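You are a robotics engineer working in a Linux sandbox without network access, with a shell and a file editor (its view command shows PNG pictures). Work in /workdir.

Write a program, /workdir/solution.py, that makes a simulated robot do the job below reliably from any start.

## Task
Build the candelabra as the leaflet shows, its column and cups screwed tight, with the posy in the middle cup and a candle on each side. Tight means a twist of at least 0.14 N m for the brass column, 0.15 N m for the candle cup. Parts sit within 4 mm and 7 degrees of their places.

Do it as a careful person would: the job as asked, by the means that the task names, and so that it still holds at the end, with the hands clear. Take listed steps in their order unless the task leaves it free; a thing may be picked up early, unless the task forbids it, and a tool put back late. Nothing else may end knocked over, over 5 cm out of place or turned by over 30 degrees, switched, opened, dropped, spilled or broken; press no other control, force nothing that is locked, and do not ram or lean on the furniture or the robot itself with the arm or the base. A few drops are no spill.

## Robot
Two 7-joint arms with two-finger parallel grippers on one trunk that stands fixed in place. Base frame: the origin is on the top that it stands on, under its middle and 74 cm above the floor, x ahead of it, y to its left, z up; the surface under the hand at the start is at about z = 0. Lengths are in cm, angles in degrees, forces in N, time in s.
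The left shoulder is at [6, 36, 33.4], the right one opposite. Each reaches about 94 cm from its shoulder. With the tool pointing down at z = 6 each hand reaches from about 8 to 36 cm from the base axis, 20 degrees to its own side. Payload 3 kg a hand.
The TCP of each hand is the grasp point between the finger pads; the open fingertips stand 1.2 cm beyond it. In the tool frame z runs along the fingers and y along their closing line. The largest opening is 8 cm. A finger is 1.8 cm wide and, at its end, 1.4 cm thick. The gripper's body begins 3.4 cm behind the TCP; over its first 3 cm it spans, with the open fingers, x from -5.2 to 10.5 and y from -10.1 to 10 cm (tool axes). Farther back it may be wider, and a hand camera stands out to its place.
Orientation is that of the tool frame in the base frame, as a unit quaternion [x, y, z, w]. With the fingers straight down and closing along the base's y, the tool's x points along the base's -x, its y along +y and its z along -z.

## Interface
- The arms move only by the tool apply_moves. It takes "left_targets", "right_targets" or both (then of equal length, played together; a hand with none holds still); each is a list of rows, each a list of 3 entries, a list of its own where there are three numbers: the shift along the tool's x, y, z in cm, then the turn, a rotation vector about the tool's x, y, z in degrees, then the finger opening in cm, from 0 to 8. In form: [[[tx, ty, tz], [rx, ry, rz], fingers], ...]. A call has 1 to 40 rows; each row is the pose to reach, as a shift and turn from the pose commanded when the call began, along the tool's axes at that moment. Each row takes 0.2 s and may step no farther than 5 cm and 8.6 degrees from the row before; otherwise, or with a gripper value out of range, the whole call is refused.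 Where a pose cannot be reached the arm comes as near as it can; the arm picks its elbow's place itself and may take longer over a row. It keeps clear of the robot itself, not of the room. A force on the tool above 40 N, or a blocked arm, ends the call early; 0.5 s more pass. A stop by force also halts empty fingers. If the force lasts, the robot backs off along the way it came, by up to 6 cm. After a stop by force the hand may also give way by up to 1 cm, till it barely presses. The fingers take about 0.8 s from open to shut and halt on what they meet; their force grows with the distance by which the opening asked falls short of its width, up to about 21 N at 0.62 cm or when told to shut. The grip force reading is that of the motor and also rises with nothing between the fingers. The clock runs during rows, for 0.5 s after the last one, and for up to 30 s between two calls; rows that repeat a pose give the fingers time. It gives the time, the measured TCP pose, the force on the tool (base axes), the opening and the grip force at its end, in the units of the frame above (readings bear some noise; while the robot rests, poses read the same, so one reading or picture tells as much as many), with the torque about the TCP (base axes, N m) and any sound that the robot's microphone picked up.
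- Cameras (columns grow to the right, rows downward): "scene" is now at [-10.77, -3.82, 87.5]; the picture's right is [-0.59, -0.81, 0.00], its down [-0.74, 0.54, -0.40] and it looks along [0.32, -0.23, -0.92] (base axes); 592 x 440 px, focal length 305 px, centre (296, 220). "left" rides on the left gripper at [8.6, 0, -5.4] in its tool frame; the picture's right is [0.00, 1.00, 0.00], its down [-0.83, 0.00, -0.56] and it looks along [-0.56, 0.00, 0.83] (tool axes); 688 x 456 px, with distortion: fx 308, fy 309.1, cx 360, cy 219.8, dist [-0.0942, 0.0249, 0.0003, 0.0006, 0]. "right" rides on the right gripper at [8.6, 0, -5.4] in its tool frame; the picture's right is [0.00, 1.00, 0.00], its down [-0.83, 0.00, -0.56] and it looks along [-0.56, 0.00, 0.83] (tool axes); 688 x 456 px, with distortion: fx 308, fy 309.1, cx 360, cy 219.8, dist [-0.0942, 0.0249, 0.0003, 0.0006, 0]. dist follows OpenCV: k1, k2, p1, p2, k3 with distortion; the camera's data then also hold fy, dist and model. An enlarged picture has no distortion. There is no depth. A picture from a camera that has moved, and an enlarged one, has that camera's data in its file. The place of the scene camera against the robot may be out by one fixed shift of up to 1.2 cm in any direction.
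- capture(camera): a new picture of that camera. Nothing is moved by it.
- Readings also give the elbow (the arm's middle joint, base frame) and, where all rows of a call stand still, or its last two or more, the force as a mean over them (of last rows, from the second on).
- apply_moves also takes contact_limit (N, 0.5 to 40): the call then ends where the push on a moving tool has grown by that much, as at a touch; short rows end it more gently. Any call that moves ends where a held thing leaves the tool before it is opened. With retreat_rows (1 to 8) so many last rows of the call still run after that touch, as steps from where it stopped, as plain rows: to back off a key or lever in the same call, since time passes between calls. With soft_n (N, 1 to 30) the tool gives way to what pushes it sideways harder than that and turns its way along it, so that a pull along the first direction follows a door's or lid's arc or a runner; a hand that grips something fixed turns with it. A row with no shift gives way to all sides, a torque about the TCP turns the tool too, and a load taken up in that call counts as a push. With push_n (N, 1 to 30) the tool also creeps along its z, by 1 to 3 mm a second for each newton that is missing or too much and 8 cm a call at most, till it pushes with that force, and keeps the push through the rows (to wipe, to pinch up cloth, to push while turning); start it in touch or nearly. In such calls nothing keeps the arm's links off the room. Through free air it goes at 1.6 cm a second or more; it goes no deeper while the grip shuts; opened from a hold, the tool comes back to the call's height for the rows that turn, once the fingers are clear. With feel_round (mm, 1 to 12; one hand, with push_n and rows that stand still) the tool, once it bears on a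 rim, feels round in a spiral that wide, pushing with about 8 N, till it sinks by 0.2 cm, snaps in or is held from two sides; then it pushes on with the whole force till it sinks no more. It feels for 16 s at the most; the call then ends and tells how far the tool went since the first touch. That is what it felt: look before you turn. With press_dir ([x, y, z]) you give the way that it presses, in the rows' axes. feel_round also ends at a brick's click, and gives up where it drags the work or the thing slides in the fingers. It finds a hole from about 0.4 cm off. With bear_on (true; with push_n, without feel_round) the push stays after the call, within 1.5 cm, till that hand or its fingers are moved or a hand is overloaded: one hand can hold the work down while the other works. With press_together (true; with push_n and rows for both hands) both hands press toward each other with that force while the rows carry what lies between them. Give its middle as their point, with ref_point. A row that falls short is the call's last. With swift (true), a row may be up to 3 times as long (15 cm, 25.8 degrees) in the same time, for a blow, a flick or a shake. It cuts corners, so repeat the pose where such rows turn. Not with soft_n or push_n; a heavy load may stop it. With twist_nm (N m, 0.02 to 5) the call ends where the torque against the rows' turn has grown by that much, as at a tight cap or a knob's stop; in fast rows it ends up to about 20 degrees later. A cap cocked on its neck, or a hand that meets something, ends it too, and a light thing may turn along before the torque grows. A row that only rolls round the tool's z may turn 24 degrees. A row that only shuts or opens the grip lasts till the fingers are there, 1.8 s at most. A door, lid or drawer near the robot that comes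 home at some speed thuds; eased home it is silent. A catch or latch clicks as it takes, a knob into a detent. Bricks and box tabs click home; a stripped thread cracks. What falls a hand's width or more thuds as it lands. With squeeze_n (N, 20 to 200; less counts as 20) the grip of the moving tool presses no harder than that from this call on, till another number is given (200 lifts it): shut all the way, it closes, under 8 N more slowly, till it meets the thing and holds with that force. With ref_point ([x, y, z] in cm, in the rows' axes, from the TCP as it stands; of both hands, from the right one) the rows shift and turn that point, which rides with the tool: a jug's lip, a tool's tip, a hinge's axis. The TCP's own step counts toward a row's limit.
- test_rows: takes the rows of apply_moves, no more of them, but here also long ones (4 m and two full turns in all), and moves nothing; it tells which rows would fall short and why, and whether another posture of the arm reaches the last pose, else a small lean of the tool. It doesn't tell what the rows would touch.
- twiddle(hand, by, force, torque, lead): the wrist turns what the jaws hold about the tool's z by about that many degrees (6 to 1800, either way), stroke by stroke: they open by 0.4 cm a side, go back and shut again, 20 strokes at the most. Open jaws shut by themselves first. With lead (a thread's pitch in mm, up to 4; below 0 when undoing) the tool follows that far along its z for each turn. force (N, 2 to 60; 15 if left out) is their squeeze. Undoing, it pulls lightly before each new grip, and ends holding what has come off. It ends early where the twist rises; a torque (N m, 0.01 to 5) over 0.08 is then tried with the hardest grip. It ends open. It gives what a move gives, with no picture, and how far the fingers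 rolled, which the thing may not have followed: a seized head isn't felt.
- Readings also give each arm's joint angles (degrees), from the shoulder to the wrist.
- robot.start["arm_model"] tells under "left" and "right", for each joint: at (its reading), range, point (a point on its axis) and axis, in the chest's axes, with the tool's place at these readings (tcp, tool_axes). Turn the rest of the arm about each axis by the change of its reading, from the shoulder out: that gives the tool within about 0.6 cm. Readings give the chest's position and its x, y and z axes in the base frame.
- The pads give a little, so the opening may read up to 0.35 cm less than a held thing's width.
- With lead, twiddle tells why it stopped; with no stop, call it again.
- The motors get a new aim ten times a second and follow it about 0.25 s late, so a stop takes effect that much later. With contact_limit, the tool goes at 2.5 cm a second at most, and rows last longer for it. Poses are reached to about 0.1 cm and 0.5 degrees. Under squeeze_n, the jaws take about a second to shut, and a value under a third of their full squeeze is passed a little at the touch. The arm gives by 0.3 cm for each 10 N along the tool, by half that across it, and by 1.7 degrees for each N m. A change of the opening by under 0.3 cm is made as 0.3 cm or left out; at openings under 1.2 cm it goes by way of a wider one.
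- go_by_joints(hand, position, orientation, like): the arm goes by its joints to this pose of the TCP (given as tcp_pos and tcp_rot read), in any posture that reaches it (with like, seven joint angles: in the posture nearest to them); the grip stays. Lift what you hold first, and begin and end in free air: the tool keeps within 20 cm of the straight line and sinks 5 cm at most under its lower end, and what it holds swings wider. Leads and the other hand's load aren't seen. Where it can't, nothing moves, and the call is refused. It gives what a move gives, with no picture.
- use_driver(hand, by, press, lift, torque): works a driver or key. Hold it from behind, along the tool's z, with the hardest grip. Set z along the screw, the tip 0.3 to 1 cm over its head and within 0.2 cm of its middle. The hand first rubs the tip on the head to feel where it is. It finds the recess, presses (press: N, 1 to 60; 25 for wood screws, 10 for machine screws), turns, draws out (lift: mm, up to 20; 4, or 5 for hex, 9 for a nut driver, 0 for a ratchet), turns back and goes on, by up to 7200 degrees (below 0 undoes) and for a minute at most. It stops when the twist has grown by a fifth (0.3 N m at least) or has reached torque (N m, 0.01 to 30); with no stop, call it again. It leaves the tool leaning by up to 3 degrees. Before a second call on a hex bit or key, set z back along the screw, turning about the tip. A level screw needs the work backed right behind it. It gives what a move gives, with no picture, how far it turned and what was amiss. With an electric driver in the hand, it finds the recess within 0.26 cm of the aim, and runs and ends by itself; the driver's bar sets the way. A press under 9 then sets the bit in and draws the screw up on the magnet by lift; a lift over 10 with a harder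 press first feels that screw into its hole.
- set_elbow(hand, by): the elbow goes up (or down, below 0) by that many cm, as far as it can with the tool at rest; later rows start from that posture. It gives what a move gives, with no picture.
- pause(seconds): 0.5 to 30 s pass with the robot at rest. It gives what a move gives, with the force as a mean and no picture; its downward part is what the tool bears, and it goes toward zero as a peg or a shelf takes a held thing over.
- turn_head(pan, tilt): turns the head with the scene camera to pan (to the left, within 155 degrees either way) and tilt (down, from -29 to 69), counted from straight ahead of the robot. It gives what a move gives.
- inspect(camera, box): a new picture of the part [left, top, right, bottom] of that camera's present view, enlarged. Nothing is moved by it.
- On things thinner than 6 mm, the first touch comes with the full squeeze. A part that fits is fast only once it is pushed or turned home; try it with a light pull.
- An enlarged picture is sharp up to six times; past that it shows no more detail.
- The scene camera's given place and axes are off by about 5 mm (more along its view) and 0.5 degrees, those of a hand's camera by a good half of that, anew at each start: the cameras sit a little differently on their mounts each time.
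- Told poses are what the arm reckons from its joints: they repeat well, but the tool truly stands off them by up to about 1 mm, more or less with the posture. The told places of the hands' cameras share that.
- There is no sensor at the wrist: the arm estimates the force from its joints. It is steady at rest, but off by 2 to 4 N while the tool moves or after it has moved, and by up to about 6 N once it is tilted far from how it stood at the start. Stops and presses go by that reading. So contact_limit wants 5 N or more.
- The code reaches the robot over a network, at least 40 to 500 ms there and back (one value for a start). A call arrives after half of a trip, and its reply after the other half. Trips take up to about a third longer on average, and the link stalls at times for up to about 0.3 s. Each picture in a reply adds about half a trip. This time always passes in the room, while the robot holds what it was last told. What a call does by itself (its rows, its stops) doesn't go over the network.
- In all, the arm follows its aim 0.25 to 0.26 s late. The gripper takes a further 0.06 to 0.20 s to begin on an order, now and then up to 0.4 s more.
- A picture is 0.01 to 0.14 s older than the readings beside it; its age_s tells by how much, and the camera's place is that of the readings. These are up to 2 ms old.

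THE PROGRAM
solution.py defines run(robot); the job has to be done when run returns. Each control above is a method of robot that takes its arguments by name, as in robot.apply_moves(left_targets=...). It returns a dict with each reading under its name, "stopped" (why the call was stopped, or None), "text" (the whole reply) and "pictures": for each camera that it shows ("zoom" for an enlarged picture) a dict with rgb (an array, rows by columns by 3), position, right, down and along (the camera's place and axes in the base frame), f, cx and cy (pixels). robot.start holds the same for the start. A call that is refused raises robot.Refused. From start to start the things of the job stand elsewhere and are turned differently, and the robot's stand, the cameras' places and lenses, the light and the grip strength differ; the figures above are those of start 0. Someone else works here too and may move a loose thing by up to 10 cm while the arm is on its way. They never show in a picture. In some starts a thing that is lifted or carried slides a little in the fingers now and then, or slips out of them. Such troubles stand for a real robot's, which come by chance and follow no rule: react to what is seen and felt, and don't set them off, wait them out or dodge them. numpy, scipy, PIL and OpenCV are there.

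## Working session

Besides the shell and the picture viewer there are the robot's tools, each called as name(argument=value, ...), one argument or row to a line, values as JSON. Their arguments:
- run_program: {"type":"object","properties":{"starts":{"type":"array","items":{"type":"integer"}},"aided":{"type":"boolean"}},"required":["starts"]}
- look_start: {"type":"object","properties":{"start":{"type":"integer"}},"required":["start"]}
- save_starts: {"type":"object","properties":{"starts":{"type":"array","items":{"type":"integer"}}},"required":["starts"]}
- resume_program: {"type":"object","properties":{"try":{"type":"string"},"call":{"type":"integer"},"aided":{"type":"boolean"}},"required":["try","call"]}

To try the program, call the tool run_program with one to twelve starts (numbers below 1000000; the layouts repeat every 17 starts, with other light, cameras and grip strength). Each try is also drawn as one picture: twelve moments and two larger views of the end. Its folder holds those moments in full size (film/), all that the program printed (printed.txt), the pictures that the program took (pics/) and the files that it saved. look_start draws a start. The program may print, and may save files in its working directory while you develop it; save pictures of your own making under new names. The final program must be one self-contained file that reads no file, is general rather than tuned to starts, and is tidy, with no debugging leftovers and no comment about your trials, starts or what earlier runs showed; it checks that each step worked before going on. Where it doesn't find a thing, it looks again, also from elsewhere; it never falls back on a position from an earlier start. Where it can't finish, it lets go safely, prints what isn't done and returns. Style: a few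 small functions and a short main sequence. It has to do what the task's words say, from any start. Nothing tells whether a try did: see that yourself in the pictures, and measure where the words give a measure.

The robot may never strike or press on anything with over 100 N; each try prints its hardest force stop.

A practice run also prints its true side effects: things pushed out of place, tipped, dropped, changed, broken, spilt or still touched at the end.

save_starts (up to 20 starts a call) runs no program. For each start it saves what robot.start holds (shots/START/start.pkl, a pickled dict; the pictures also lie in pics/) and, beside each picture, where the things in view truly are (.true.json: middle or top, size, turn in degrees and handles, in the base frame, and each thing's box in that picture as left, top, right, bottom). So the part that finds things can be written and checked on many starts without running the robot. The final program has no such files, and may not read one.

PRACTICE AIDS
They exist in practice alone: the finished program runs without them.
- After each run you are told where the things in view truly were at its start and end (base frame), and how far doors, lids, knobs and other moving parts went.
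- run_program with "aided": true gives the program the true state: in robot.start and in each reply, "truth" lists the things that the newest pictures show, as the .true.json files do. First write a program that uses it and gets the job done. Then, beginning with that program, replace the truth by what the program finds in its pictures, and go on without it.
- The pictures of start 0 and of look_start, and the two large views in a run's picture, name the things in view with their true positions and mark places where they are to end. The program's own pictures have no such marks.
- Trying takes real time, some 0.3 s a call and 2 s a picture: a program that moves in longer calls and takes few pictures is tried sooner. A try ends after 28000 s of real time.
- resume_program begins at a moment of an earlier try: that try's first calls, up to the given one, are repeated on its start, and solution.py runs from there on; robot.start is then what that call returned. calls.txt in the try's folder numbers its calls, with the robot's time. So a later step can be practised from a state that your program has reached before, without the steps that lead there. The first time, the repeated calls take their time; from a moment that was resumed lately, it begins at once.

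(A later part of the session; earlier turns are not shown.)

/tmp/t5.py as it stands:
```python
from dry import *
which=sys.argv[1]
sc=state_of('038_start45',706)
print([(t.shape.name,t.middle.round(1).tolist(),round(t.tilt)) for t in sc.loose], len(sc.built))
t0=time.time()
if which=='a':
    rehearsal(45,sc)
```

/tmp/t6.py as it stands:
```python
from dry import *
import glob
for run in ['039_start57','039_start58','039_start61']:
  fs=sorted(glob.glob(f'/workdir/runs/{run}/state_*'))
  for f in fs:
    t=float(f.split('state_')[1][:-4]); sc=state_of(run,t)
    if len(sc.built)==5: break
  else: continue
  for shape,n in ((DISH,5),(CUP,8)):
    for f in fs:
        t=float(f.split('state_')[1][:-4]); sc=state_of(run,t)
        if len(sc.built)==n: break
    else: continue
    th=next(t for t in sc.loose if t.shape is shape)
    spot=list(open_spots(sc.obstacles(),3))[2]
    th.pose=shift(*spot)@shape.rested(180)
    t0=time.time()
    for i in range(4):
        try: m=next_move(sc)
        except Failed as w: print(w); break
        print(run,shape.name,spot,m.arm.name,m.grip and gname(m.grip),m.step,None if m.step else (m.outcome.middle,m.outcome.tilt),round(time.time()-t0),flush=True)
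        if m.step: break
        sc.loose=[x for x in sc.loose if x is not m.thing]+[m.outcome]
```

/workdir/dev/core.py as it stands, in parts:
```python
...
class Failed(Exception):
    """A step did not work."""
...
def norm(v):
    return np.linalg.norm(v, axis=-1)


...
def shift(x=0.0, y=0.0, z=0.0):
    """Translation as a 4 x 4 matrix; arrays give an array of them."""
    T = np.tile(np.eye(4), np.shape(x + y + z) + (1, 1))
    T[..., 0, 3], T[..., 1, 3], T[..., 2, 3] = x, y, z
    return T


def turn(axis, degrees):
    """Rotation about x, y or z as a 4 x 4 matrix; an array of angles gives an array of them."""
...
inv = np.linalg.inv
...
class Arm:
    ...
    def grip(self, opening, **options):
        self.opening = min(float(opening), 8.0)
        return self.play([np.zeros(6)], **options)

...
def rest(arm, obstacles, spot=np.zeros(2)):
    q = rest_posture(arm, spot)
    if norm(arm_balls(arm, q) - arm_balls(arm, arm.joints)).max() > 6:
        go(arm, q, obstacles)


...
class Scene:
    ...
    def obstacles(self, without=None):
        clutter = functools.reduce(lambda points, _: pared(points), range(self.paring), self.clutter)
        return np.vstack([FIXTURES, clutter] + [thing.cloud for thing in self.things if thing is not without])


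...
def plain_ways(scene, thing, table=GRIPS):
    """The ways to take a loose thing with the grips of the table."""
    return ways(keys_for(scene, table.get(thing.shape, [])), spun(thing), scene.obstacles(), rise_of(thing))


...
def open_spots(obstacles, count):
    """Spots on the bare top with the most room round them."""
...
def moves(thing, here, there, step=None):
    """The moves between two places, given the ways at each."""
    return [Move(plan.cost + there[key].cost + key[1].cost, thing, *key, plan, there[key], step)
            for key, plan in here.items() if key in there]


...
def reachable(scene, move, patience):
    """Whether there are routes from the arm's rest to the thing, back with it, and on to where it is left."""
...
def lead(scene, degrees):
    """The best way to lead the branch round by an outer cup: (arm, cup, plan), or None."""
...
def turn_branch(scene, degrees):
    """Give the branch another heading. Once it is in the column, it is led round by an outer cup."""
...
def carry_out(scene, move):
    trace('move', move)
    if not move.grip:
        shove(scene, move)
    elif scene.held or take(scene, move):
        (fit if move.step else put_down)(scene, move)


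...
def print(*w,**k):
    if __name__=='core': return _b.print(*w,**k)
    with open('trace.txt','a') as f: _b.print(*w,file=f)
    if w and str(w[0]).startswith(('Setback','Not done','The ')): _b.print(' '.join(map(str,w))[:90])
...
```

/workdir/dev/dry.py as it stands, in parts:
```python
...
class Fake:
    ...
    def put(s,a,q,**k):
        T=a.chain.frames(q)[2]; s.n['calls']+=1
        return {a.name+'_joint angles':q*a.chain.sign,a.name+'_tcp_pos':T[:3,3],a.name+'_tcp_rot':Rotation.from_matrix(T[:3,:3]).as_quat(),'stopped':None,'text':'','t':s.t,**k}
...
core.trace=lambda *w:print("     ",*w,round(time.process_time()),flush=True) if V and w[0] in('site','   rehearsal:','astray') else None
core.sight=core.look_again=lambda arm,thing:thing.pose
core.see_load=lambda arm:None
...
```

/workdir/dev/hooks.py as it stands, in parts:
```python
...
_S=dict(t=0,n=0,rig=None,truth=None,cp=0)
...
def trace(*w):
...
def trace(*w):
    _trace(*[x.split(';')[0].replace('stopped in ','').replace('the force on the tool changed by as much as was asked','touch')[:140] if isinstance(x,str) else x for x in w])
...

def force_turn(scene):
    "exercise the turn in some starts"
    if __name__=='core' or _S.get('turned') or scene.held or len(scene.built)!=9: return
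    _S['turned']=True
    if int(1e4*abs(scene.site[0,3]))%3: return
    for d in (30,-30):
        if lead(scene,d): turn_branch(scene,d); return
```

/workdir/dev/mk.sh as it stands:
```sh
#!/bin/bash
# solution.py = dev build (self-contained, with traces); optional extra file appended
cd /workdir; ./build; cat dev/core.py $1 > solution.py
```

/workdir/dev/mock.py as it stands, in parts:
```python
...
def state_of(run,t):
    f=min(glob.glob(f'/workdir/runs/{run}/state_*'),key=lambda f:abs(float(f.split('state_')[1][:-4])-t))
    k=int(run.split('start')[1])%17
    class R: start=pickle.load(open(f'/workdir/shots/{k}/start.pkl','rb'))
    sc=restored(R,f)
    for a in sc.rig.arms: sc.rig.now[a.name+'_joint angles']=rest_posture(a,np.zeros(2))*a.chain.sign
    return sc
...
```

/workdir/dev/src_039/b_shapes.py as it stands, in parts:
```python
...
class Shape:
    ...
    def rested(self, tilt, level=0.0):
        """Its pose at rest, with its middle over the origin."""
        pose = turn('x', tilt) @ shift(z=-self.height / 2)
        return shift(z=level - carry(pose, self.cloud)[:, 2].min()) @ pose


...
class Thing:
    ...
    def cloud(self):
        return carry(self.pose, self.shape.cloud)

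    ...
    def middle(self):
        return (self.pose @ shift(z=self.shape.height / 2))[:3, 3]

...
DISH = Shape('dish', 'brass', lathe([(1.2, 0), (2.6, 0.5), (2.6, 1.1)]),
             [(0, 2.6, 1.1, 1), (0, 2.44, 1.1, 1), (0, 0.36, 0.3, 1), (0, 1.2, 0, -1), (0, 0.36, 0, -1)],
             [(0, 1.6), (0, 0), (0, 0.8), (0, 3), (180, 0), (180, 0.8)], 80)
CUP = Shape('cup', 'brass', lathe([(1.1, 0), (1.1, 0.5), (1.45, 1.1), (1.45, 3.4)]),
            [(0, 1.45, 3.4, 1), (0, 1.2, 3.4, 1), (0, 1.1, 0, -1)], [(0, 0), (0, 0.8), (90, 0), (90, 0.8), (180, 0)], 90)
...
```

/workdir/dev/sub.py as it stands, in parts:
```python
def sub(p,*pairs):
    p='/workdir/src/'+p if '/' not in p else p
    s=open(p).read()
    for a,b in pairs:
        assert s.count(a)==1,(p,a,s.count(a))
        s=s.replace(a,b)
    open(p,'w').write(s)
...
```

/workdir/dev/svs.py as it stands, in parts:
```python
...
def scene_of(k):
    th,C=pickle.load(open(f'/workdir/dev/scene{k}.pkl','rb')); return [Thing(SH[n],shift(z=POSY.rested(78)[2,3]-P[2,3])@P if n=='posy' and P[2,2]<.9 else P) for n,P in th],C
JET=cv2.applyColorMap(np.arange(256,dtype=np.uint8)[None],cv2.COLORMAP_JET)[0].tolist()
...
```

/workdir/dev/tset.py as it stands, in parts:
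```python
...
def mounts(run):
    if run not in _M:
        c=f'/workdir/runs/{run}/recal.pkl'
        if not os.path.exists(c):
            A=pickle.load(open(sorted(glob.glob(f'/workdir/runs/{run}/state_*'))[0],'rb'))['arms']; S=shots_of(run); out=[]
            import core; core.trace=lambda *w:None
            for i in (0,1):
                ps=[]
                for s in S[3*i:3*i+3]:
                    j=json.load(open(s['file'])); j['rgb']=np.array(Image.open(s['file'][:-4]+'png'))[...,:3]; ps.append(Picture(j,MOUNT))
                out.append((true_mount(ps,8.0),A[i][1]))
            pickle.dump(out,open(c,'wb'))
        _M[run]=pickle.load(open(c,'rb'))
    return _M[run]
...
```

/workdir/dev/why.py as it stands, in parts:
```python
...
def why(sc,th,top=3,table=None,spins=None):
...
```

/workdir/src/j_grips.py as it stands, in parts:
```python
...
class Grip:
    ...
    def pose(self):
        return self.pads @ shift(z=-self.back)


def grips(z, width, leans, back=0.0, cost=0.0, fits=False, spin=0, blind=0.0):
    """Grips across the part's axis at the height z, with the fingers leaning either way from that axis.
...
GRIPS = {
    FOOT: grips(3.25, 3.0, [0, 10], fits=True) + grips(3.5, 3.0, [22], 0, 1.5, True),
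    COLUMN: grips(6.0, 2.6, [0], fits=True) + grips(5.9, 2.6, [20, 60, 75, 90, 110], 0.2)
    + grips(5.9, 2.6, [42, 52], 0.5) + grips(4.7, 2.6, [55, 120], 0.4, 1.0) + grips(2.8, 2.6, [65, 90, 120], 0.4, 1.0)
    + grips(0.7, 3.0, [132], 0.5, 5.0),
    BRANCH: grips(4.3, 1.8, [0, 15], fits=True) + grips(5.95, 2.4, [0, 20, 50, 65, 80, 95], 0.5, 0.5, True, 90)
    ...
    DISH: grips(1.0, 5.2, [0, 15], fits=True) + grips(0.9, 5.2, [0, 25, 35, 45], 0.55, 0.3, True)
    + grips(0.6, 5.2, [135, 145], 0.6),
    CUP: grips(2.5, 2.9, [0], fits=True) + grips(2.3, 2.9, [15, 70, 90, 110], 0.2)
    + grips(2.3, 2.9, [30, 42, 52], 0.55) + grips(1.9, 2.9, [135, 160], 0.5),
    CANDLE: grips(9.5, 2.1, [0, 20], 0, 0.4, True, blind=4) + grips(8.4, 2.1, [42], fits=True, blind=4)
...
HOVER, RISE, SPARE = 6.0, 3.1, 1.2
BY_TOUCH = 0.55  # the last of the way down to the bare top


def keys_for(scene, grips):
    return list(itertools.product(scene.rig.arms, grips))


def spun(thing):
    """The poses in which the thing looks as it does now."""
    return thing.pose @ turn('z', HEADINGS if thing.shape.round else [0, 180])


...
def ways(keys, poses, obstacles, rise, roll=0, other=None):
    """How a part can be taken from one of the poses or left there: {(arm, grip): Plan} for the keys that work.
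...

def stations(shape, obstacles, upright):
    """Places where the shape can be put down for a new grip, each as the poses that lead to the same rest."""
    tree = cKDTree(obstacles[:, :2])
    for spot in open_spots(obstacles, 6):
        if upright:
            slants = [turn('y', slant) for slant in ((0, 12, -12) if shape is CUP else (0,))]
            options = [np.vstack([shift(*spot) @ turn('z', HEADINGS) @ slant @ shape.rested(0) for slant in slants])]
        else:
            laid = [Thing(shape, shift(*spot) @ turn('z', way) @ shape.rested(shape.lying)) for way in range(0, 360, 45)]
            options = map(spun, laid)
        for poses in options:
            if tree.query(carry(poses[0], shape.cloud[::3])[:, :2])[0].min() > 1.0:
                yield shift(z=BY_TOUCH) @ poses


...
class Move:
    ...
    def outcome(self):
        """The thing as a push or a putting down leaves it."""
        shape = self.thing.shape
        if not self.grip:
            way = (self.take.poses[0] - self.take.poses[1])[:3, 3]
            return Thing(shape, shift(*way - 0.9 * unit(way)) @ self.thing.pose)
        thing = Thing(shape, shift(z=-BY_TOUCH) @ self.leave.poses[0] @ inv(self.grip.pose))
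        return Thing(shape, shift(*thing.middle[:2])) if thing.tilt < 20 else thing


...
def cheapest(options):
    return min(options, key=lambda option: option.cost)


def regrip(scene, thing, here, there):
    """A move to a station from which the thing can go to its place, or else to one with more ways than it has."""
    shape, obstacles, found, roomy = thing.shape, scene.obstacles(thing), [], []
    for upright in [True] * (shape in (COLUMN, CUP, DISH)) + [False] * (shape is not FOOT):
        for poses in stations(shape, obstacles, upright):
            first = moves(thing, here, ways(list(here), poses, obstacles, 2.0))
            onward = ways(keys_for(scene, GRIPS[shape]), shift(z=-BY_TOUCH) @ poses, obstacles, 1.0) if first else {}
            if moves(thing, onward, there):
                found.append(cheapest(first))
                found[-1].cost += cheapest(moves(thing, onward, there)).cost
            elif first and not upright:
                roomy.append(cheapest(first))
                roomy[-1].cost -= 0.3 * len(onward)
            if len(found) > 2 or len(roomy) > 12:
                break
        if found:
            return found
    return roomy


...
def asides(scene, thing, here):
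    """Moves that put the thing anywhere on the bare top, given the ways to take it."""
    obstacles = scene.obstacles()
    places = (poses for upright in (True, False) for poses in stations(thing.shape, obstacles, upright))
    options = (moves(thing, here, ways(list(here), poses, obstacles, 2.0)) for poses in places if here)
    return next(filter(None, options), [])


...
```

```bash
cd /workdir && cat src/a_geom.py src/c_arm.py src/e_move.py
```

```text
"""Build the candelabra: column, branch, drip dishes, cups, posy and candles. Lengths in cm."""
import functools
import itertools
import math
from dataclasses import dataclass, replace

import cv2
import numpy as np
from scipy import ndimage
from scipy.spatial import cKDTree
from scipy.spatial.transform import Rotation

UP = np.array([0.0, 0.0, 1.0])
RANDOM = np.random.default_rng(0)


def trace(*words):  # DEV
    print(*words)  # DEV


class Failed(Exception):
    """A step did not work."""


class Refusal(Failed):
    """The robot did not take a call."""


# ---------------------------------------------------------------- geometry

def norm(v):
    return np.linalg.norm(v, axis=-1)


def unit(v):
    return np.asarray(v, float) / np.maximum(norm(v), 1e-9)[..., None]


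def shift(x=0.0, y=0.0, z=0.0):
    """Translation as a 4 x 4 matrix; arrays give an array of them."""
    T = np.tile(np.eye(4), np.shape(x + y + z) + (1, 1))
    T[..., 0, 3], T[..., 1, 3], T[..., 2, 3] = x, y, z
    return T


def turn(axis, degrees):
    """Rotation about x, y or z as a 4 x 4 matrix; an array of angles gives an array of them."""
    a = np.radians(degrees)
    i, j = {'x': (1, 2), 'y': (2, 0), 'z': (0, 1)}[axis]
    T = np.tile(np.eye(4), np.shape(a) + (1, 1))
    T[..., i, i] = T[..., j, j] = np.cos(a)
    T[..., j, i], T[..., i, j] = np.sin(a), -np.sin(a)
    return T


def nudge(x):
    """The pose for a shift x[:3] and a rotation vector x[3:6] in degrees."""
    T = shift(*x[:3])
    T[:3, :3] = Rotation.from_rotvec(x[3:6], degrees=True).as_matrix()
    return T


def between(A, B):
    """The six numbers that nudge pose A into pose B."""
    D = np.linalg.inv(A) @ B
    return np.r_[D[:3, 3], Rotation.from_matrix(D[:3, :3]).as_rotvec(degrees=True)]


def about(pose, degrees):
    """A turn about the upright line through the pose's origin."""
    return shift(*pose[:3, 3]) @ turn('z', degrees) @ shift(*-pose[:3, 3])


def carry(T, points):
    return points @ np.swapaxes(T[..., :3, :3], -1, -2) + T[..., None, :3, 3]


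def angle(a, b):
    return math.degrees(math.acos(np.clip(unit(a) @ unit(b), -1, 1)))


def bearing(v):
    return math.degrees(math.atan2(v[1], v[0]))


def pointing(origin, z):
    """A pose at origin whose z axis is z, reached by the shortest turn."""
    axis = np.cross(UP, z) if angle(UP, z) < 179 else [1, 0, 0]
    return nudge(np.r_[origin, unit(axis) * angle(UP, z)])


def tool_down(heading, lean=0.0):
    """Fingers down, camera toward the heading; a positive lean raises the camera side."""
    return turn('z', heading) @ turn('x', 180) @ turn('y', lean)


inv = np.linalg.inv


# ---------------------------------------------------------------- the arms' model

def hand_balls(gap):
    """Balls (x, y, z, radius) in the tool frame that fill the gripper."""
    fingers = [(x, s * (gap / 2 + y), z, r) for s in (-1, 1) for x, y, z, r in (
        (-0.3, 0.7, 0.4, 0.7), (0.3, 0.7, 0.4, 0.7), (-0.3, 0.7, -0.4, 0.7), (0.3, 0.7, -0.4, 0.7),
        (0, 1.5, -1.6, 1.0), (0, 1.8, -2.9, 1.2))]
    fingers += [(x, s * (gap / 2 + y), 0.9, 0.15) for s in (-1, 1) for x in (-0.75, 0.75) for y in (0.15, 1.1)]
    palm = [(0, y, -5.7, 2.3) for y in np.linspace(-8.2, 8.2, 9)]
    back = [(0, y, -8.3, 2.7) for y in np.linspace(-7.6, 7.6, 5)]
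    fittings = [(8.9, y, -6.6, 2.2) for y in (-0.7, 0.7)] + [(5.5, 0, -8.2, 1.5)]
    fittings += [(-4.1, y, z, 1.6) for y in (-1, 1) for z in (-5.4, -7.7)]
    wrist = [(0, 0, z, 5.0) for z in (-14.5, -19.5, -24.5)]
    return np.array(fingers + palm + back + fittings + wrist, float)


PALM = [20, 24, 28, 29, 33, 34, 35, 41, 42, 43]  # the outermost of those balls behind the fingers


class Chain:
    """Forward and closed-form inverse kinematics of one arm, with the sizes that the robot tells."""

    RADII = np.array([6.7, 6.7, 6.7, 6.7, 6.5, 6.5, 6.0, 6.0, 5.8, 5.2, 4.2, 4.2, 5.0, 5.3])
    SHOULDER, ELBOW, FOREARM, BEYOND = slice(0, 4), slice(6, 8), slice(9, None), slice(6, None)

    def __init__(self, start, name):
        model = start['arm_model'][name]
        p = np.array(model['point'])
        self.shoulder = p[1] @ np.array(start['chest axes']) + start['chest position']
        self.side = np.sign(self.shoulder[1])  # the arms are mirror images
        self.sign = np.array([np.sign(model['axis'][0][2]), 1] * 4)[:7]
        self.low, self.high = np.sort(np.array(model['range']) * self.sign[:, None], axis=1).T
        crank = norm(p[3] - p[2])
        self.upper = np.array([crank, 0, norm(p[2] - p[1])])
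        self.fore = np.array([-crank, 0, math.sqrt(norm(p[4] - p[3]) ** 2 - crank ** 2)])
        x, y, z = (model['tcp'] - p[5]) @ np.array(model['tool_axes']).T
        self.tip = shift(-math.hypot(x, y), 0, z)

    def frames(self, q):
        """Poses of the upper arm, the forearm (at the wrist) and the tool."""
        q = np.moveaxis(q, -1, 0)
        upper = shift(*self.shoulder) @ turn('z', q[0]) @ turn('y', q[1]) @ turn('z', q[2])
        fore = upper @ shift(*self.upper) @ turn('y', q[3]) @ shift(*self.fore) @ turn('z', q[4])
        return upper, fore, fore @ turn('y', q[5]) @ self.tip @ turn('z', q[6])

    def balls(self, q):
        """Middles of the balls (RADII) that fill the links from the shoulder to the wrist."""
        swung, (upper, fore, _) = shift(*self.shoulder) @ turn('z', q[..., 0]), self.frames(q)
        links = [(swung, [(0, 8, -1.5), (0, -7.6, 0.5), (0, 4.6, -6.2)]), (swung @ turn('y', q[..., 1]), [(0, 4.7, 4.7)]),
                 (upper, [(0, 0, 14), (0, 0, 24), self.upper + (0, 5, 0), self.upper - (0, 5, 0)]),
                 (fore, [(0, 0, -32), (0, 0, -24), (0, -5.5, -16), (0, -8, -8), (0, -7.5, 0), (0, 0, 0)])]
        return np.concatenate([carry(pose, np.array(balls) * [1, self.side, 1]) for pose, balls in links], axis=-2)

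    def solve(self, poses, step=5.0):
        """All postures for the poses, over a sweep of the last joint: (index of the pose, joints)."""
        sweep = np.arange(self.low[6] + 4, self.high[6] - 3, step)
        index, q7 = np.repeat(np.arange(len(poses)), len(sweep)), np.tile(sweep, len(poses))
        wrist = poses[index] @ turn('z', -q7) @ inv(self.tip)
        reach, y6 = wrist[:, :3, 3] - self.shoulder, wrist[:, :3, 1]
        a, b, u = norm(self.upper), norm(self.fore), unit(reach)
        bend = (norm(reach) ** 2 - a * a - b * b) / (2 * a * b)
        q4 = np.degrees(np.arccos(bend.clip(-1, 1))) + bearing(self.upper[[2, 0]]) - bearing(self.fore[[2, 0]])
        v = self.upper + turn('y', q4)[:, :3, :3] @ self.fore
        droop = np.degrees(np.arctan2(v[:, 0], v[:, 2]))
        along = (u * y6).sum(1)
        side = y6 - along[:, None] * u
        c = -along / np.tan(np.radians(q4 - droop)) / np.maximum(norm(side), 1e-9)
        k = np.flatnonzero((abs(bend) < 1) & (abs(c) < 1))
        k, way = np.tile(k, 2), np.repeat([1, -1], len(k))
        e = c[k, None] * unit(side[k]) + (way * np.sqrt(1 - c[k] ** 2))[:, None] * np.cross(u[k], unit(side[k]))
        R = np.stack([e, np.cross(u[k], e), u[k]], -1) @ turn('y', -droop[k])[:, :3, :3]
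        W = np.swapaxes(R @ turn('y', q4[k])[:, :3, :3], 1, 2) @ wrist[k, :3, :3]
        q = np.degrees([np.arctan2(R[:, 1, 2], R[:, 0, 2]), np.arccos(R[:, 2, 2].clip(-1, 1)),
                        np.arctan2(R[:, 2, 1], -R[:, 2, 0]), np.radians(q4[k]), np.arctan2(-W[:, 0, 1], W[:, 1, 1]),
                        np.arctan2(-W[:, 2, 0], W[:, 2, 2]), np.radians(q7[k])]).T
        flipped = q * [1, -1, 1, 1, 1, 1, 1] - np.sign(q) * [180, 0, 180, 0, 0, 0, 0]
        q, index = np.vstack([q, flipped]), np.tile(index[k], 2)
        good = self.slack(q).min(1) > 1.5
        return index[good], q[good]

    def slack(self, q):
        return np.minimum(q - self.low, self.high - q)

    def follow(self, q, poses):
        """The joints that reach the poses from postures q by the least motion, and how far they miss."""
        for _ in range(7):
            tools = self.frames(q[:, None] + np.vstack([np.zeros(7), 0.1 * np.eye(7)]))[2]
            rows = (tools[..., :3, :] * [20, 20, 20, 1]).reshape(len(q), 8, 12)
            miss = (poses[:, :3] * [20, 20, 20, 1]).reshape(-1, 12) - rows[:, 0]
            J = (rows[:, 1:] - rows[:, :1]) / 0.1
            damping = 1e-4 + 0.3 * np.exp(-self.slack(q) / 1.5)
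            normal = J @ np.swapaxes(J, 1, 2) + damping[..., None] * np.eye(7)
            q = q + np.linalg.solve(normal, J @ miss[..., None])[..., 0].clip(-15, 15)
            q = q.clip(self.low + 0.5, self.high - 0.5)
        return q, norm(miss)


# ---------------------------------------------------------------- the robot

class Rig:
    """The robot with its latest readings."""

    def __init__(self, robot):
        self.robot, self.now = robot, dict(robot.start)
        self.arms = [Arm(self, 'left'), Arm(self, 'right')]

    def call(self, control, **arguments):
        try:
            reply = getattr(self.robot, control)(**arguments)
        except self.robot.Refused as refusal:
            raise Refusal(f'{control} was refused: {refusal}')
        self.now.update(reply)
        log_call(control, arguments, reply)  # DEV
        return reply


class Arm:
    """One arm: its readings, its camera and its simple moves. Poses are 4 x 4, in the base frame."""

    def __init__(self, rig, name):
        self.rig, self.name, self.chain = rig, name, Chain(rig.robot.start, name)
        self.side = self.chain.side
        self.aim, self.opening, self.strayed = self.measured, 8.0, False
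        self.load = None  # the Thing in the fingers, posed in the tool frame
        self.trails = []  # the routes that had to be searched for
        self.lens, self.mount, self.cast = rig.robot.start['pictures'][name], MOUNT, (0.0, 0.0)
        self.told_mounts = []  # one from each picture, with the noise of the readings

    @property
    def other(self):
        return next(arm for arm in self.rig.arms if arm is not self)

    def reading(self, what):
        return np.array(self.rig.now[f'{self.name}_{what}'], float)

    @property
    def measured(self):
        turned = Rotation.from_quat(self.reading('tcp_rot')).as_rotvec(degrees=True)
        return nudge(np.r_[self.reading('tcp_pos'), turned])

    @property
    def pose(self):
        """The aim where the tool has reached it, as that is free of the readings' noise."""
        lag = between(self.aim, self.measured)
        return self.aim if norm(lag[:3]) < 0.15 and norm(lag[3:]) < 0.5 else self.measured

    @property
    def joints(self):
        return self.reading('joint angles') * self.chain.sign

    @property
    def gap(self):
        return float(self.reading('finger_gap'))

    def is_at(self, pose, within):
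        lag = between(self.measured, pose)
        return norm(lag[:3]) < within and norm(lag[3:]) < 6

    def rows(self, steps):
        return {f'{self.name}_targets': [[list(map(float, x[:3])), list(map(float, x[3:])), self.opening] for x in steps]}

    def play(self, steps, **options):
        """Play rows given as six-number nudges from the present aim; gives the reason of a stop, or None."""
        stop = self.rig.call('apply_moves', **self.rows(steps), **options)['stopped']
        lag = between(self.measured, self.aim @ nudge(steps[-1]))
        astray = bool(stop) or 'push_n' in options or norm(lag[:3]) > 1.0 or norm(lag[3:]) > 4
        freed = self.strayed and norm(steps[-1][:3]) > 1.5
        self.aim = self.measured if astray or freed else self.aim @ nudge(steps[-1])
        self.strayed = astray or self.strayed and not freed
        return self.still_holding(stop)

    def still_holding(self, stop):
        if self.load and stop and 'left the tool' in stop:
            raise Failed(f'the {self.load.shape.name} slipped from the fingers')
        return stop

    def steps_to(self, pose, pace=3.0):
        x = between(self.aim, pose)
        count = min(40, 1 + int(max(norm(x[:3]) / pace, norm(x[3:]) / 8.0)))
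        return [x * (i + 1) / count for i in range(count)]

    def line(self, pose, pace=3.0, **options):
        """Go straight to the pose, at pace cm a row."""
        return self.play(self.steps_to(pose, pace), **options)

    def through(self, poses, **options):
        """Go through a dense row of poses."""
        steps = np.array([between(self.aim, pose) for pose in poses])
        moves = np.diff(steps, axis=0, prepend=0)
        stride = max(1, int(1 / max(norm(moves[:, :3]).max() / 3, norm(moves[:, 3:]).max() / 7, 0.05)))
        return self.play(steps[::-stride][::-1], **options)

    def grip(self, opening, **options):
        self.opening = min(float(opening), 8.0)
        return self.play([np.zeros(6)], **options)

    def swing(self, q):
        """Go by the joints to the posture q."""
        pose = self.chain.frames(q)[2]
        stop = self.rig.call('go_by_joints', hand=self.name, position=pose[:3, 3].tolist(),
                             orientation=Rotation.from_matrix(pose[:3, :3]).as_quat().tolist(),
                             like=(q * self.chain.sign).tolist())['stopped']
        self.aim, self.strayed = self.measured if stop else pose, bool(stop)
        return self.still_holding(stop)

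    def view(self, data, pose):
        """The camera's picture with the tool at the pose; the fingers and the load cover their parts of it."""
        picture = Picture(data, pose @ self.mount, self.cast)
        if self.load:
            picture.covered = cv2.dilate(picture.paint([carry(pose, piece) for piece in self.load.pieces]), np.ones((15, 15)))
        picture.paint([carry(pose, piece) for piece in finger_pieces(self.gap)], picture.covered)
        return picture

    def picture(self, points=None):
        """A picture of the hand camera, enlarged round the points if there are any. Its steady data correct the aim."""
        if points is None:
            data = self.rig.call('capture', camera=self.name)['pictures'][self.name]
        else:
            box = frame_for(Picture(self.lens, self.pose @ self.mount), points)
            data = self.rig.call('inspect', camera=self.name, box=box)['pictures']['zoom']
        camera = shift(*data['position'])
        camera[:3, :3] = Rotation.from_matrix(np.column_stack([data['right'], data['down'], data['along']])).as_matrix()
        self.told_mounts.append(between(MOUNT, inv(self.measured) @ camera))
        self.aim = camera @ inv(MOUNT @ nudge(np.median(self.told_mounts, axis=0)))
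        return self.view(data, self.aim)

    def calibrate(self):
        """Find the camera's true mount and its colour cast from the open, grey fingers."""
        pads = [carry(self.pose, piece) for piece in finger_pieces(self.gap)[::2]]
        pictures = [self.picture()] + [self.picture(np.vstack([pad + 0.5, pad - 0.5])) for pad in pads]
        for picture in pictures:
            picture.covered[:] = 0
        self.mount = true_mount(pictures, self.gap)
        trace(self.name, 'mount', between(MOUNT, self.mount).round(2))
        grey = np.vstack([np.linspace((0.9, s * 5.25, -0.8), (0.9, s * 5.9, -3), 20) for s in (-1, 1)])
        self.cast = [np.median(lookup(tint, pictures[0].project(grey))) for tint in (pictures[0].red, pictures[0].yellow)]


def frame_for(view, points):
    """The box, of the picture's own proportions, that holds the points with a margin."""
    u = view.project(np.asarray(points, float)).clip(0, view.size)
    share = np.clip((1.12 * np.ptp(u, axis=0) / view.size).max(), 1 / 6, 1)
    size = np.round(share * view.size)
    corner = np.round((u.min(0) + u.max(0) - size) / 2).clip(0, view.size - size)
    return [int(v) for v in np.r_[corner, corner + size]]
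```

```bash
cd /workdir && cat > /tmp/e.py <<'E'
import sys; sys.path.insert(0,'/workdir/dev')
from sub import *
sub('b_shapes.py',("(180, 0), (180, 0.8)], 80)","(180, 0), (180, 0.8)], 70)"))
sub('j_grips.py',
("    + grips(0.6, 5.2, [135, 145], 0.6),","    + grips(-0.45, 5.2, [150]),"),
("grips(1.9, 2.9, [135, 160], 0.5)","grips(1.5, 2.9, [130, 145], 0.5)"),
("BY_TOUCH = 0.55  # the last of the way down to the bare top\n",
 "BY_TOUCH = 0.55  # the last of the way down to the bare top\nTIPPED = {DISH: 3.2, CUP: 1.3}  # one that lay upside down is let go on its side, so far above the top\n"),
('''def stations(shape, obstacles, upright):
    """Places where the shape can be put down for a new grip, each as the poses that lead to the same rest."""
    tree = cKDTree(obstacles[:, :2])
''','''def stations(thing, obstacles, upright):
    """Places where the thing can be put down for a new grip, each as the poses that lead to the same rest."""
    shape, tree = thing.shape, cKDTree(obstacles[:, :2])
    lying = shape.rested(shape.lying or 0, TIPPED.get(shape, 0) * (thing.tilt > 135))
'''),
('''            laid = [Thing(shape, shift(*spot) @ turn('z', way) @ shape.rested(shape.lying)) for way in range(0, 360, 45)]
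            options = map(spun, laid)
''','''            options = [spun(Thing(shape, shift(*spot) @ turn('z', way) @ lying)) for way in range(0, 360, 45)]
'''),
('''        thing = Thing(shape, shift(z=-BY_TOUCH) @ self.leave.poses[0] @ inv(self.grip.pose))
        return Thing(shape, shift(*thing.middle[:2])) if thing.tilt < 20 else thing
''','''        thing = Thing(shape, self.leave.poses[0] @ inv(self.grip.pose))
        if thing.tilt < 20 or shape is DISH:
            return Thing(shape, shift(*(thing.middle + 1.5 * thing.pose[:3, 2] * (shape is DISH))[:2]))
        return Thing(shape, shift(z=-thing.cloud[:, 2].min()) @ thing.pose)
'''),
("stations(shape, obstacles, upright):\n            first","stations(thing, obstacles, upright):\n            first"),
("onward = ways(keys_for(scene, GRIPS[shape]), shift(z=-BY_TOUCH) @ poses, obstacles, 1.0) if first else {}",
 "onward = ways(keys_for(scene, GRIPS[shape]), spun(cheapest(first).outcome), obstacles, 1.0) if first else {}"),
("stations(thing.shape, obstacles, upright)","stations(thing, obstacles, upright)"),
)
E
python3 /tmp/e.py && ./build && grep -n "def finger_pieces" -A12 src/*.py && (timeout 500 ./py /tmp/t5.py a > /tmp/o5.txt 2>&1 &) ; timeout 400 ./py /tmp/t6.py; cat /tmp/o5.txt
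```

```text
src/d_see.py:217:def finger_pieces(gap):
src/d_see.py-218-    """Convex pieces, in the tool frame, that cover the fingers."""
src/d_see.py-219-    def slab(z, x, inner, outer, s):
src/d_see.py-220-        return [(a, s * (gap / 2 + y), z) for a in (-x, x) for y in (inner, outer)]
src/d_see.py-221-    return [np.array(slab(*a, s) + slab(*b, s)) for s in (-1, 1) for a, b in (
src/d_see.py-222-        ((1.3, 0.98, -0.1, 1.5), (-0.7, 0.98, -0.1, 1.6)), ((-0.5, 1.0, 0.7, 1.7), (-3.6, 1.2, 0.5, 2.8)))]
src/d_see.py-223-
src/d_see.py-224-
src/d_see.py-225-def pad_edges(gap):
src/d_see.py-226-    """Lines in the tool frame where the dark finger pads end: (point, direction along the line)."""
src/d_see.py-227-    t = np.linspace(0, 1, 14)[:, None]
src/d_see.py-228-    lines = [((0.88, 0.93, -0.5), (0.88, 0.93, 0.8)), ((-0.7, 0.81, -0.59), (0.7, 0.81, -0.59)),
src/d_see.py-229-             ((0.88, 0.15, 0.95), (0.88, 0.8, 0.95)), ((-0.88, 0.15, -0.59), (-0.88, 0.7, -0.59))]
039_start58 dish [ 29.5 -25.5] right (lean 150 z-0.5) None (array([ 28.09, -25.5 ,   0.55]), 0.0) 5
039_start58 dish [ 29.5 -25.5] left (lean 0 z1.5) (dish, 8.8) None 8
039_start58 cup [ 40. -27.] right (lean -130 z1.2) None (array([ 37.  , -19.5 ,   1.45]), 90.0) 9
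039_start58 cup [ 40. -27.] right (lean 70 z2.4) None (array([ 29.16, -25.59,   1.7 ]), 0.0) 17
039_start58 cup [ 40. -27.] left (lean 0 z2.5) (cup, 0.0) None 21
039_start61 dish [ 13.  -13.5] left None None (array([ 10.17, -16.33,   0.55]), 180.0) 57
039_start61 dish [ 13.  -13.5] right (lean 150 z-0.5) None (array([ 38.  , -38.5 ,   0.55]), 0.0) 65
039_start61 dish [ 13.  -13.5] right (lean 0 z1.5) (dish, 8.8) None 69
039_start61 cup [ 13. -15.] left None None (array([ 10.17, -12.17,   1.7 ]), 180.0) 49
039_start61 cup [ 13. -15.] left (lean -130 z1.2) None (array([ 34.  , -30.  ,   1.45]), 90.0) 60
039_start61 cup [ 13. -15.] right (lean 70 z2.4) None (array([ 33.65, -30.  ,   1.7 ]), 0.0) 69
039_start61 cup [ 13. -15.] right (lean 0 z2.5) (cup, 0.0) None 73
[('dish', [36.8, -55.5, 0.6], 180), ('dish', [21.5, 37.0, 2.1], 0), ('cup', [19.7, 30.6, 2.5], 0), ('cup', [34.9, 26.0, 2.5], 0), ('cup', [25.6, 27.9, 2.5], 0), ('candle', [31.9, -18.9, 7.1], 0), ('candle', [25.3, -17.2, 7.1], 0), ('posy', [11.6, -16.6, 1.9], 78)] 4
45 site [28.  5.] 45 (0s): cupR-30* disR40*! disR0 FAILED: no way to bring a dish to its place | t 119 swings 39 cpu 69
      dish route m0.1 None 2s
```

```bash
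cd /workdir && cat > /tmp/t7.py <<'E'
from why import *
sc=state_of('038_start45',706)
th=sc.loose[0]; print(th.middle,th.tilt,th.cloud[:,2].min())
why(sc,th,3,[g for g in GRIPS[DISH] if g.pads[2,3]<0])
print(len(plain_ways(sc,th)))
c=sc.clutter; d=norm(c[:,:2]-th.middle[:2]); print(c[d<7][:12], d.min())
th=sc.loose[1]; print(th.middle); why(sc,th,2)
E
timeout 300 ./py /tmp/t7.py
```

```text
[ 36.8  -55.48   0.55] 180.0 0.0019499146212598184
   left hand -4.33 link -9.00 (lean -150 z-0.5) 0 2 43 -4.33 clutter[ 52.  -55.   27.5] [-0.5   0.   -0.87]
   left hand -4.28 link -9.00 (lean -150 z-0.5) 1 0 28 -1.86 clutter[ 42.  -48.    6.5] [-0.48  0.13 -0.87]
   left hand -4.52 link -9.00 (lean -150 z-0.5) 2 2 43 -4.52 clutter[ 50.  -63.   27.5] [-0.43  0.25 -0.87]
   right hand -4.28 link -2.58 (lean -150 z-0.5) 1 0 28 -1.86 clutter[ 42.  -48.    6.5] [-0.48  0.13 -0.87]
   right hand -4.28 link -2.71 (lean 150 z-0.5) 13 0 20 -1.86 clutter[ 42.  -48.    6.5] [-0.48  0.13 -0.87]
   right hand -4.30 link -1.48 (lean -150 z-0.5) 4 2 43 -4.3 clutter[ 44.  -69.   27.5] [-0.25  0.43 -0.87]
0
[[ 30.  -57.    0.5]
 [ 30.  -57.    8.5]
 [ 30.  -57.    9.5]
 [ 30.  -57.   10.5]
 [ 30.  -57.   11.5]
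 [ 30.  -57.   12.5]
 [ 30.  -57.   13.5]
 [ 30.  -57.   14.5]
 [ 30.  -57.   15.5]
 [ 30.  -57.   16.5]
 [ 30.  -57.   17.5]
 [ 30.  -57.   18.5]] 0.5629172739987094
[21.55 37.03  2.14]
   left hand -0.19 link 6.67 (lean -25 z1.4) 21 0 20 -0.08 clutter[30.  43.   8.5] [-0.3   0.3  -0.91]
   left hand -0.19 link 6.67 (lean 25 z1.4) 9 0 28 -0.08 clutter[30.  43.   8.5] [-0.3   0.3  -0.91]
   right hand -0.19 link 5.88 (lean -25 z1.4) 21 0 20 -0.08 clutter[30.  43.   8.5] [-0.3   0.3  -0.91]
   right hand -0.19 link 2.96 (lean 25 z1.4) 9 0 28 -0.08 clutter[30.  43.   8.5] [-0.3   0.3  -0.91]
```

```bash
cd /workdir && python3 - <<'E'
s=open('dev/hooks.py').read()
i=s.index('def force_turn')
s=s[:i]+'''def _ticket():
    if 'ticket' not in _S:
        _S['ticket']=int(_time.time()*1000)%3
        for k in range(99):
            try: _os.mkdir('/workdir/dev/tickets/%d'%k); _S['ticket']=k; break
            except FileExistsError: pass
            except OSError: break
    return _S['ticket']
def force_turn(scene):
    "exercise the turn and the flip in some starts"
    if __name__=='core' and not _S.get('force') or _S.get('turned') or scene.held or len(scene.built) not in(5,9): return
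    k=_S.get('force') or _ticket()
    if len(scene.built)==9 and k in(0,3,6):
        _S['turned']=True
        for d in (30,-30):
            if lead(scene,d): turn_branch(scene,d); return
    if len(scene.built)==5 and k in(1,2,4):
        _S['turned']=True
        th=next((t for t in scene.loose if t.shape is DISH and t.tilt<10),None)
        here=th and plain_ways(scene,th); obs=scene.obstacles()
        for spot in open_spots(obs,4) if here else ():
            for way in range(0,360,45):
                poses=spun(Thing(DISH,shift(*spot)@turn('z',way)@DISH.rested(118,4.0)))
                ms=moves(th,here,ways(list(here),poses,obs,2.0))
                if ms and reachable(scene,cheapest(ms),200):
                    trace('FLIP'); carry_out(scene,cheapest(ms)); raise Failed('flipped on purpose')
'''
open('dev/hooks.py','w').write(s)
E
./build; cat > /tmp/t8.py <<'E'
from dry import *
import glob
for run in ['039_start58','039_start61','039_start63']:
  for f in sorted(glob.glob(f'/workdir/runs/{run}/state_*')):
    t=float(f.split('state_')[1][:-4]); sc=state_of(run,t)
    if len(sc.built)==5: break
  core._S.update(force=1,turned=False)
  R=sc.rig.robot=Fake(sc); R.label='flip'; R.want=5.2
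  for a in sc.rig.arms: sc.rig.now.update(R.put(a,a.joints)); a.aim=a.measured
  t0=time.time()
  try: core.force_turn(sc); print('no flip')
  except Failed as w: print(w,R.notes,time.time()-t0)
E
timeout 300 ./py /tmp/t8.py
```

```text
no flip
no flip
flipped on purpose ['flip lower l room -0.2 body 8.0 ball 33 at [38. 22.  4.]', 'flip release l room -0.2 body 8.0 ball 33 at [38. 22.  4.]'] 6.143712997436523
```

```bash
cd /workdir && python3 - <<'E'
s=open('dev/hooks.py').read()
s=s.replace("k in(1,2,4):","k in(1,2,4,5,7,8) and len([f for f in _os.listdir('/workdir/dev/tickets') if f[0]=='f'])<3:")
s=s.replace("DISH.rested(118,4.0)","DISH.rested(115,5.0)").replace("trace('FLIP');","trace('FLIP'); __name__=='core' or _os.mkdir('/workdir/dev/tickets/f%d'%k);")
s=s.replace("if len(scene.built)==5 and k in(1,2,4,5,7,8) and len(","if len(scene.built)==5 and k in(1,2,4,5,7,8) and _os.access('/workdir/dev/tickets',_os.W_OK) and len(")
open('dev/hooks.py','w').write(s)
E
mkdir -p dev/tickets; chmod 777 dev/tickets; ./build; timeout 300 ./py /tmp/t8.py; (./py dev/dry.py 7 > /tmp/o7.txt 2>&1 &); timeout 450 ./py dev/dry.py 9; cat /tmp/o7.txt
```

```text
no flip
flipped on purpose [] 14.462250709533691
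flipped on purpose [] 5.891428470611572
7 site [24.  0.] 135 (94s): colL-91*! colL75* colL0 braR0 disL15 disL25 disR0 cupR0 cupR0 cupR-30* cupL0 posR57*! posR-62 canL-42 canL-42 | t 726 swings 178 cpu 200
      dish route m0.1 None 1s; dish route m1.5 3 3s; posy route m1.5 6 5s
Traceback (most recent call last):
  File "/workdir/dev/dry.py", line 61, in <module>
    for k in [int(x) for x in sys.argv[1:] if x!='-v']: rehearsal(k)
                                                        ~~~~~~~~~^^^
  File "/workdir/dev/dry.py", line 55, in rehearsal
    carry_out(sc,m)
    ~~~~~~~~~^^^^^^
  File "/workdir/dev/core.py", line 2140, in carry_out
    shove(scene, move)
    ~~~~~^^^^^^^^^^^^^
  File "/workdir/dev/core.py", line 1868, in shove
    before, thing.pose = thing.middle, look_again(arm, thing, 0.0)
                                       ~~~~~~~~~~^^^^^^^^^^^^^^^^^
TypeError: <lambda>() takes 2 positional arguments but 3 were given
```

```bash
cd /workdir && sed -i 's/core.sight=core.look_again=lambda arm,thing:/core.sight=core.look_again=lambda arm,thing,*k:/' dev/dry.py && dev/mk.sh && rm -rf dev/src_040 && cp -r src dev/src_040 && python3 -c "import ast;ast.parse(open('solution.py').read())" && ls dev/tickets
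```

```text
(no output)
```

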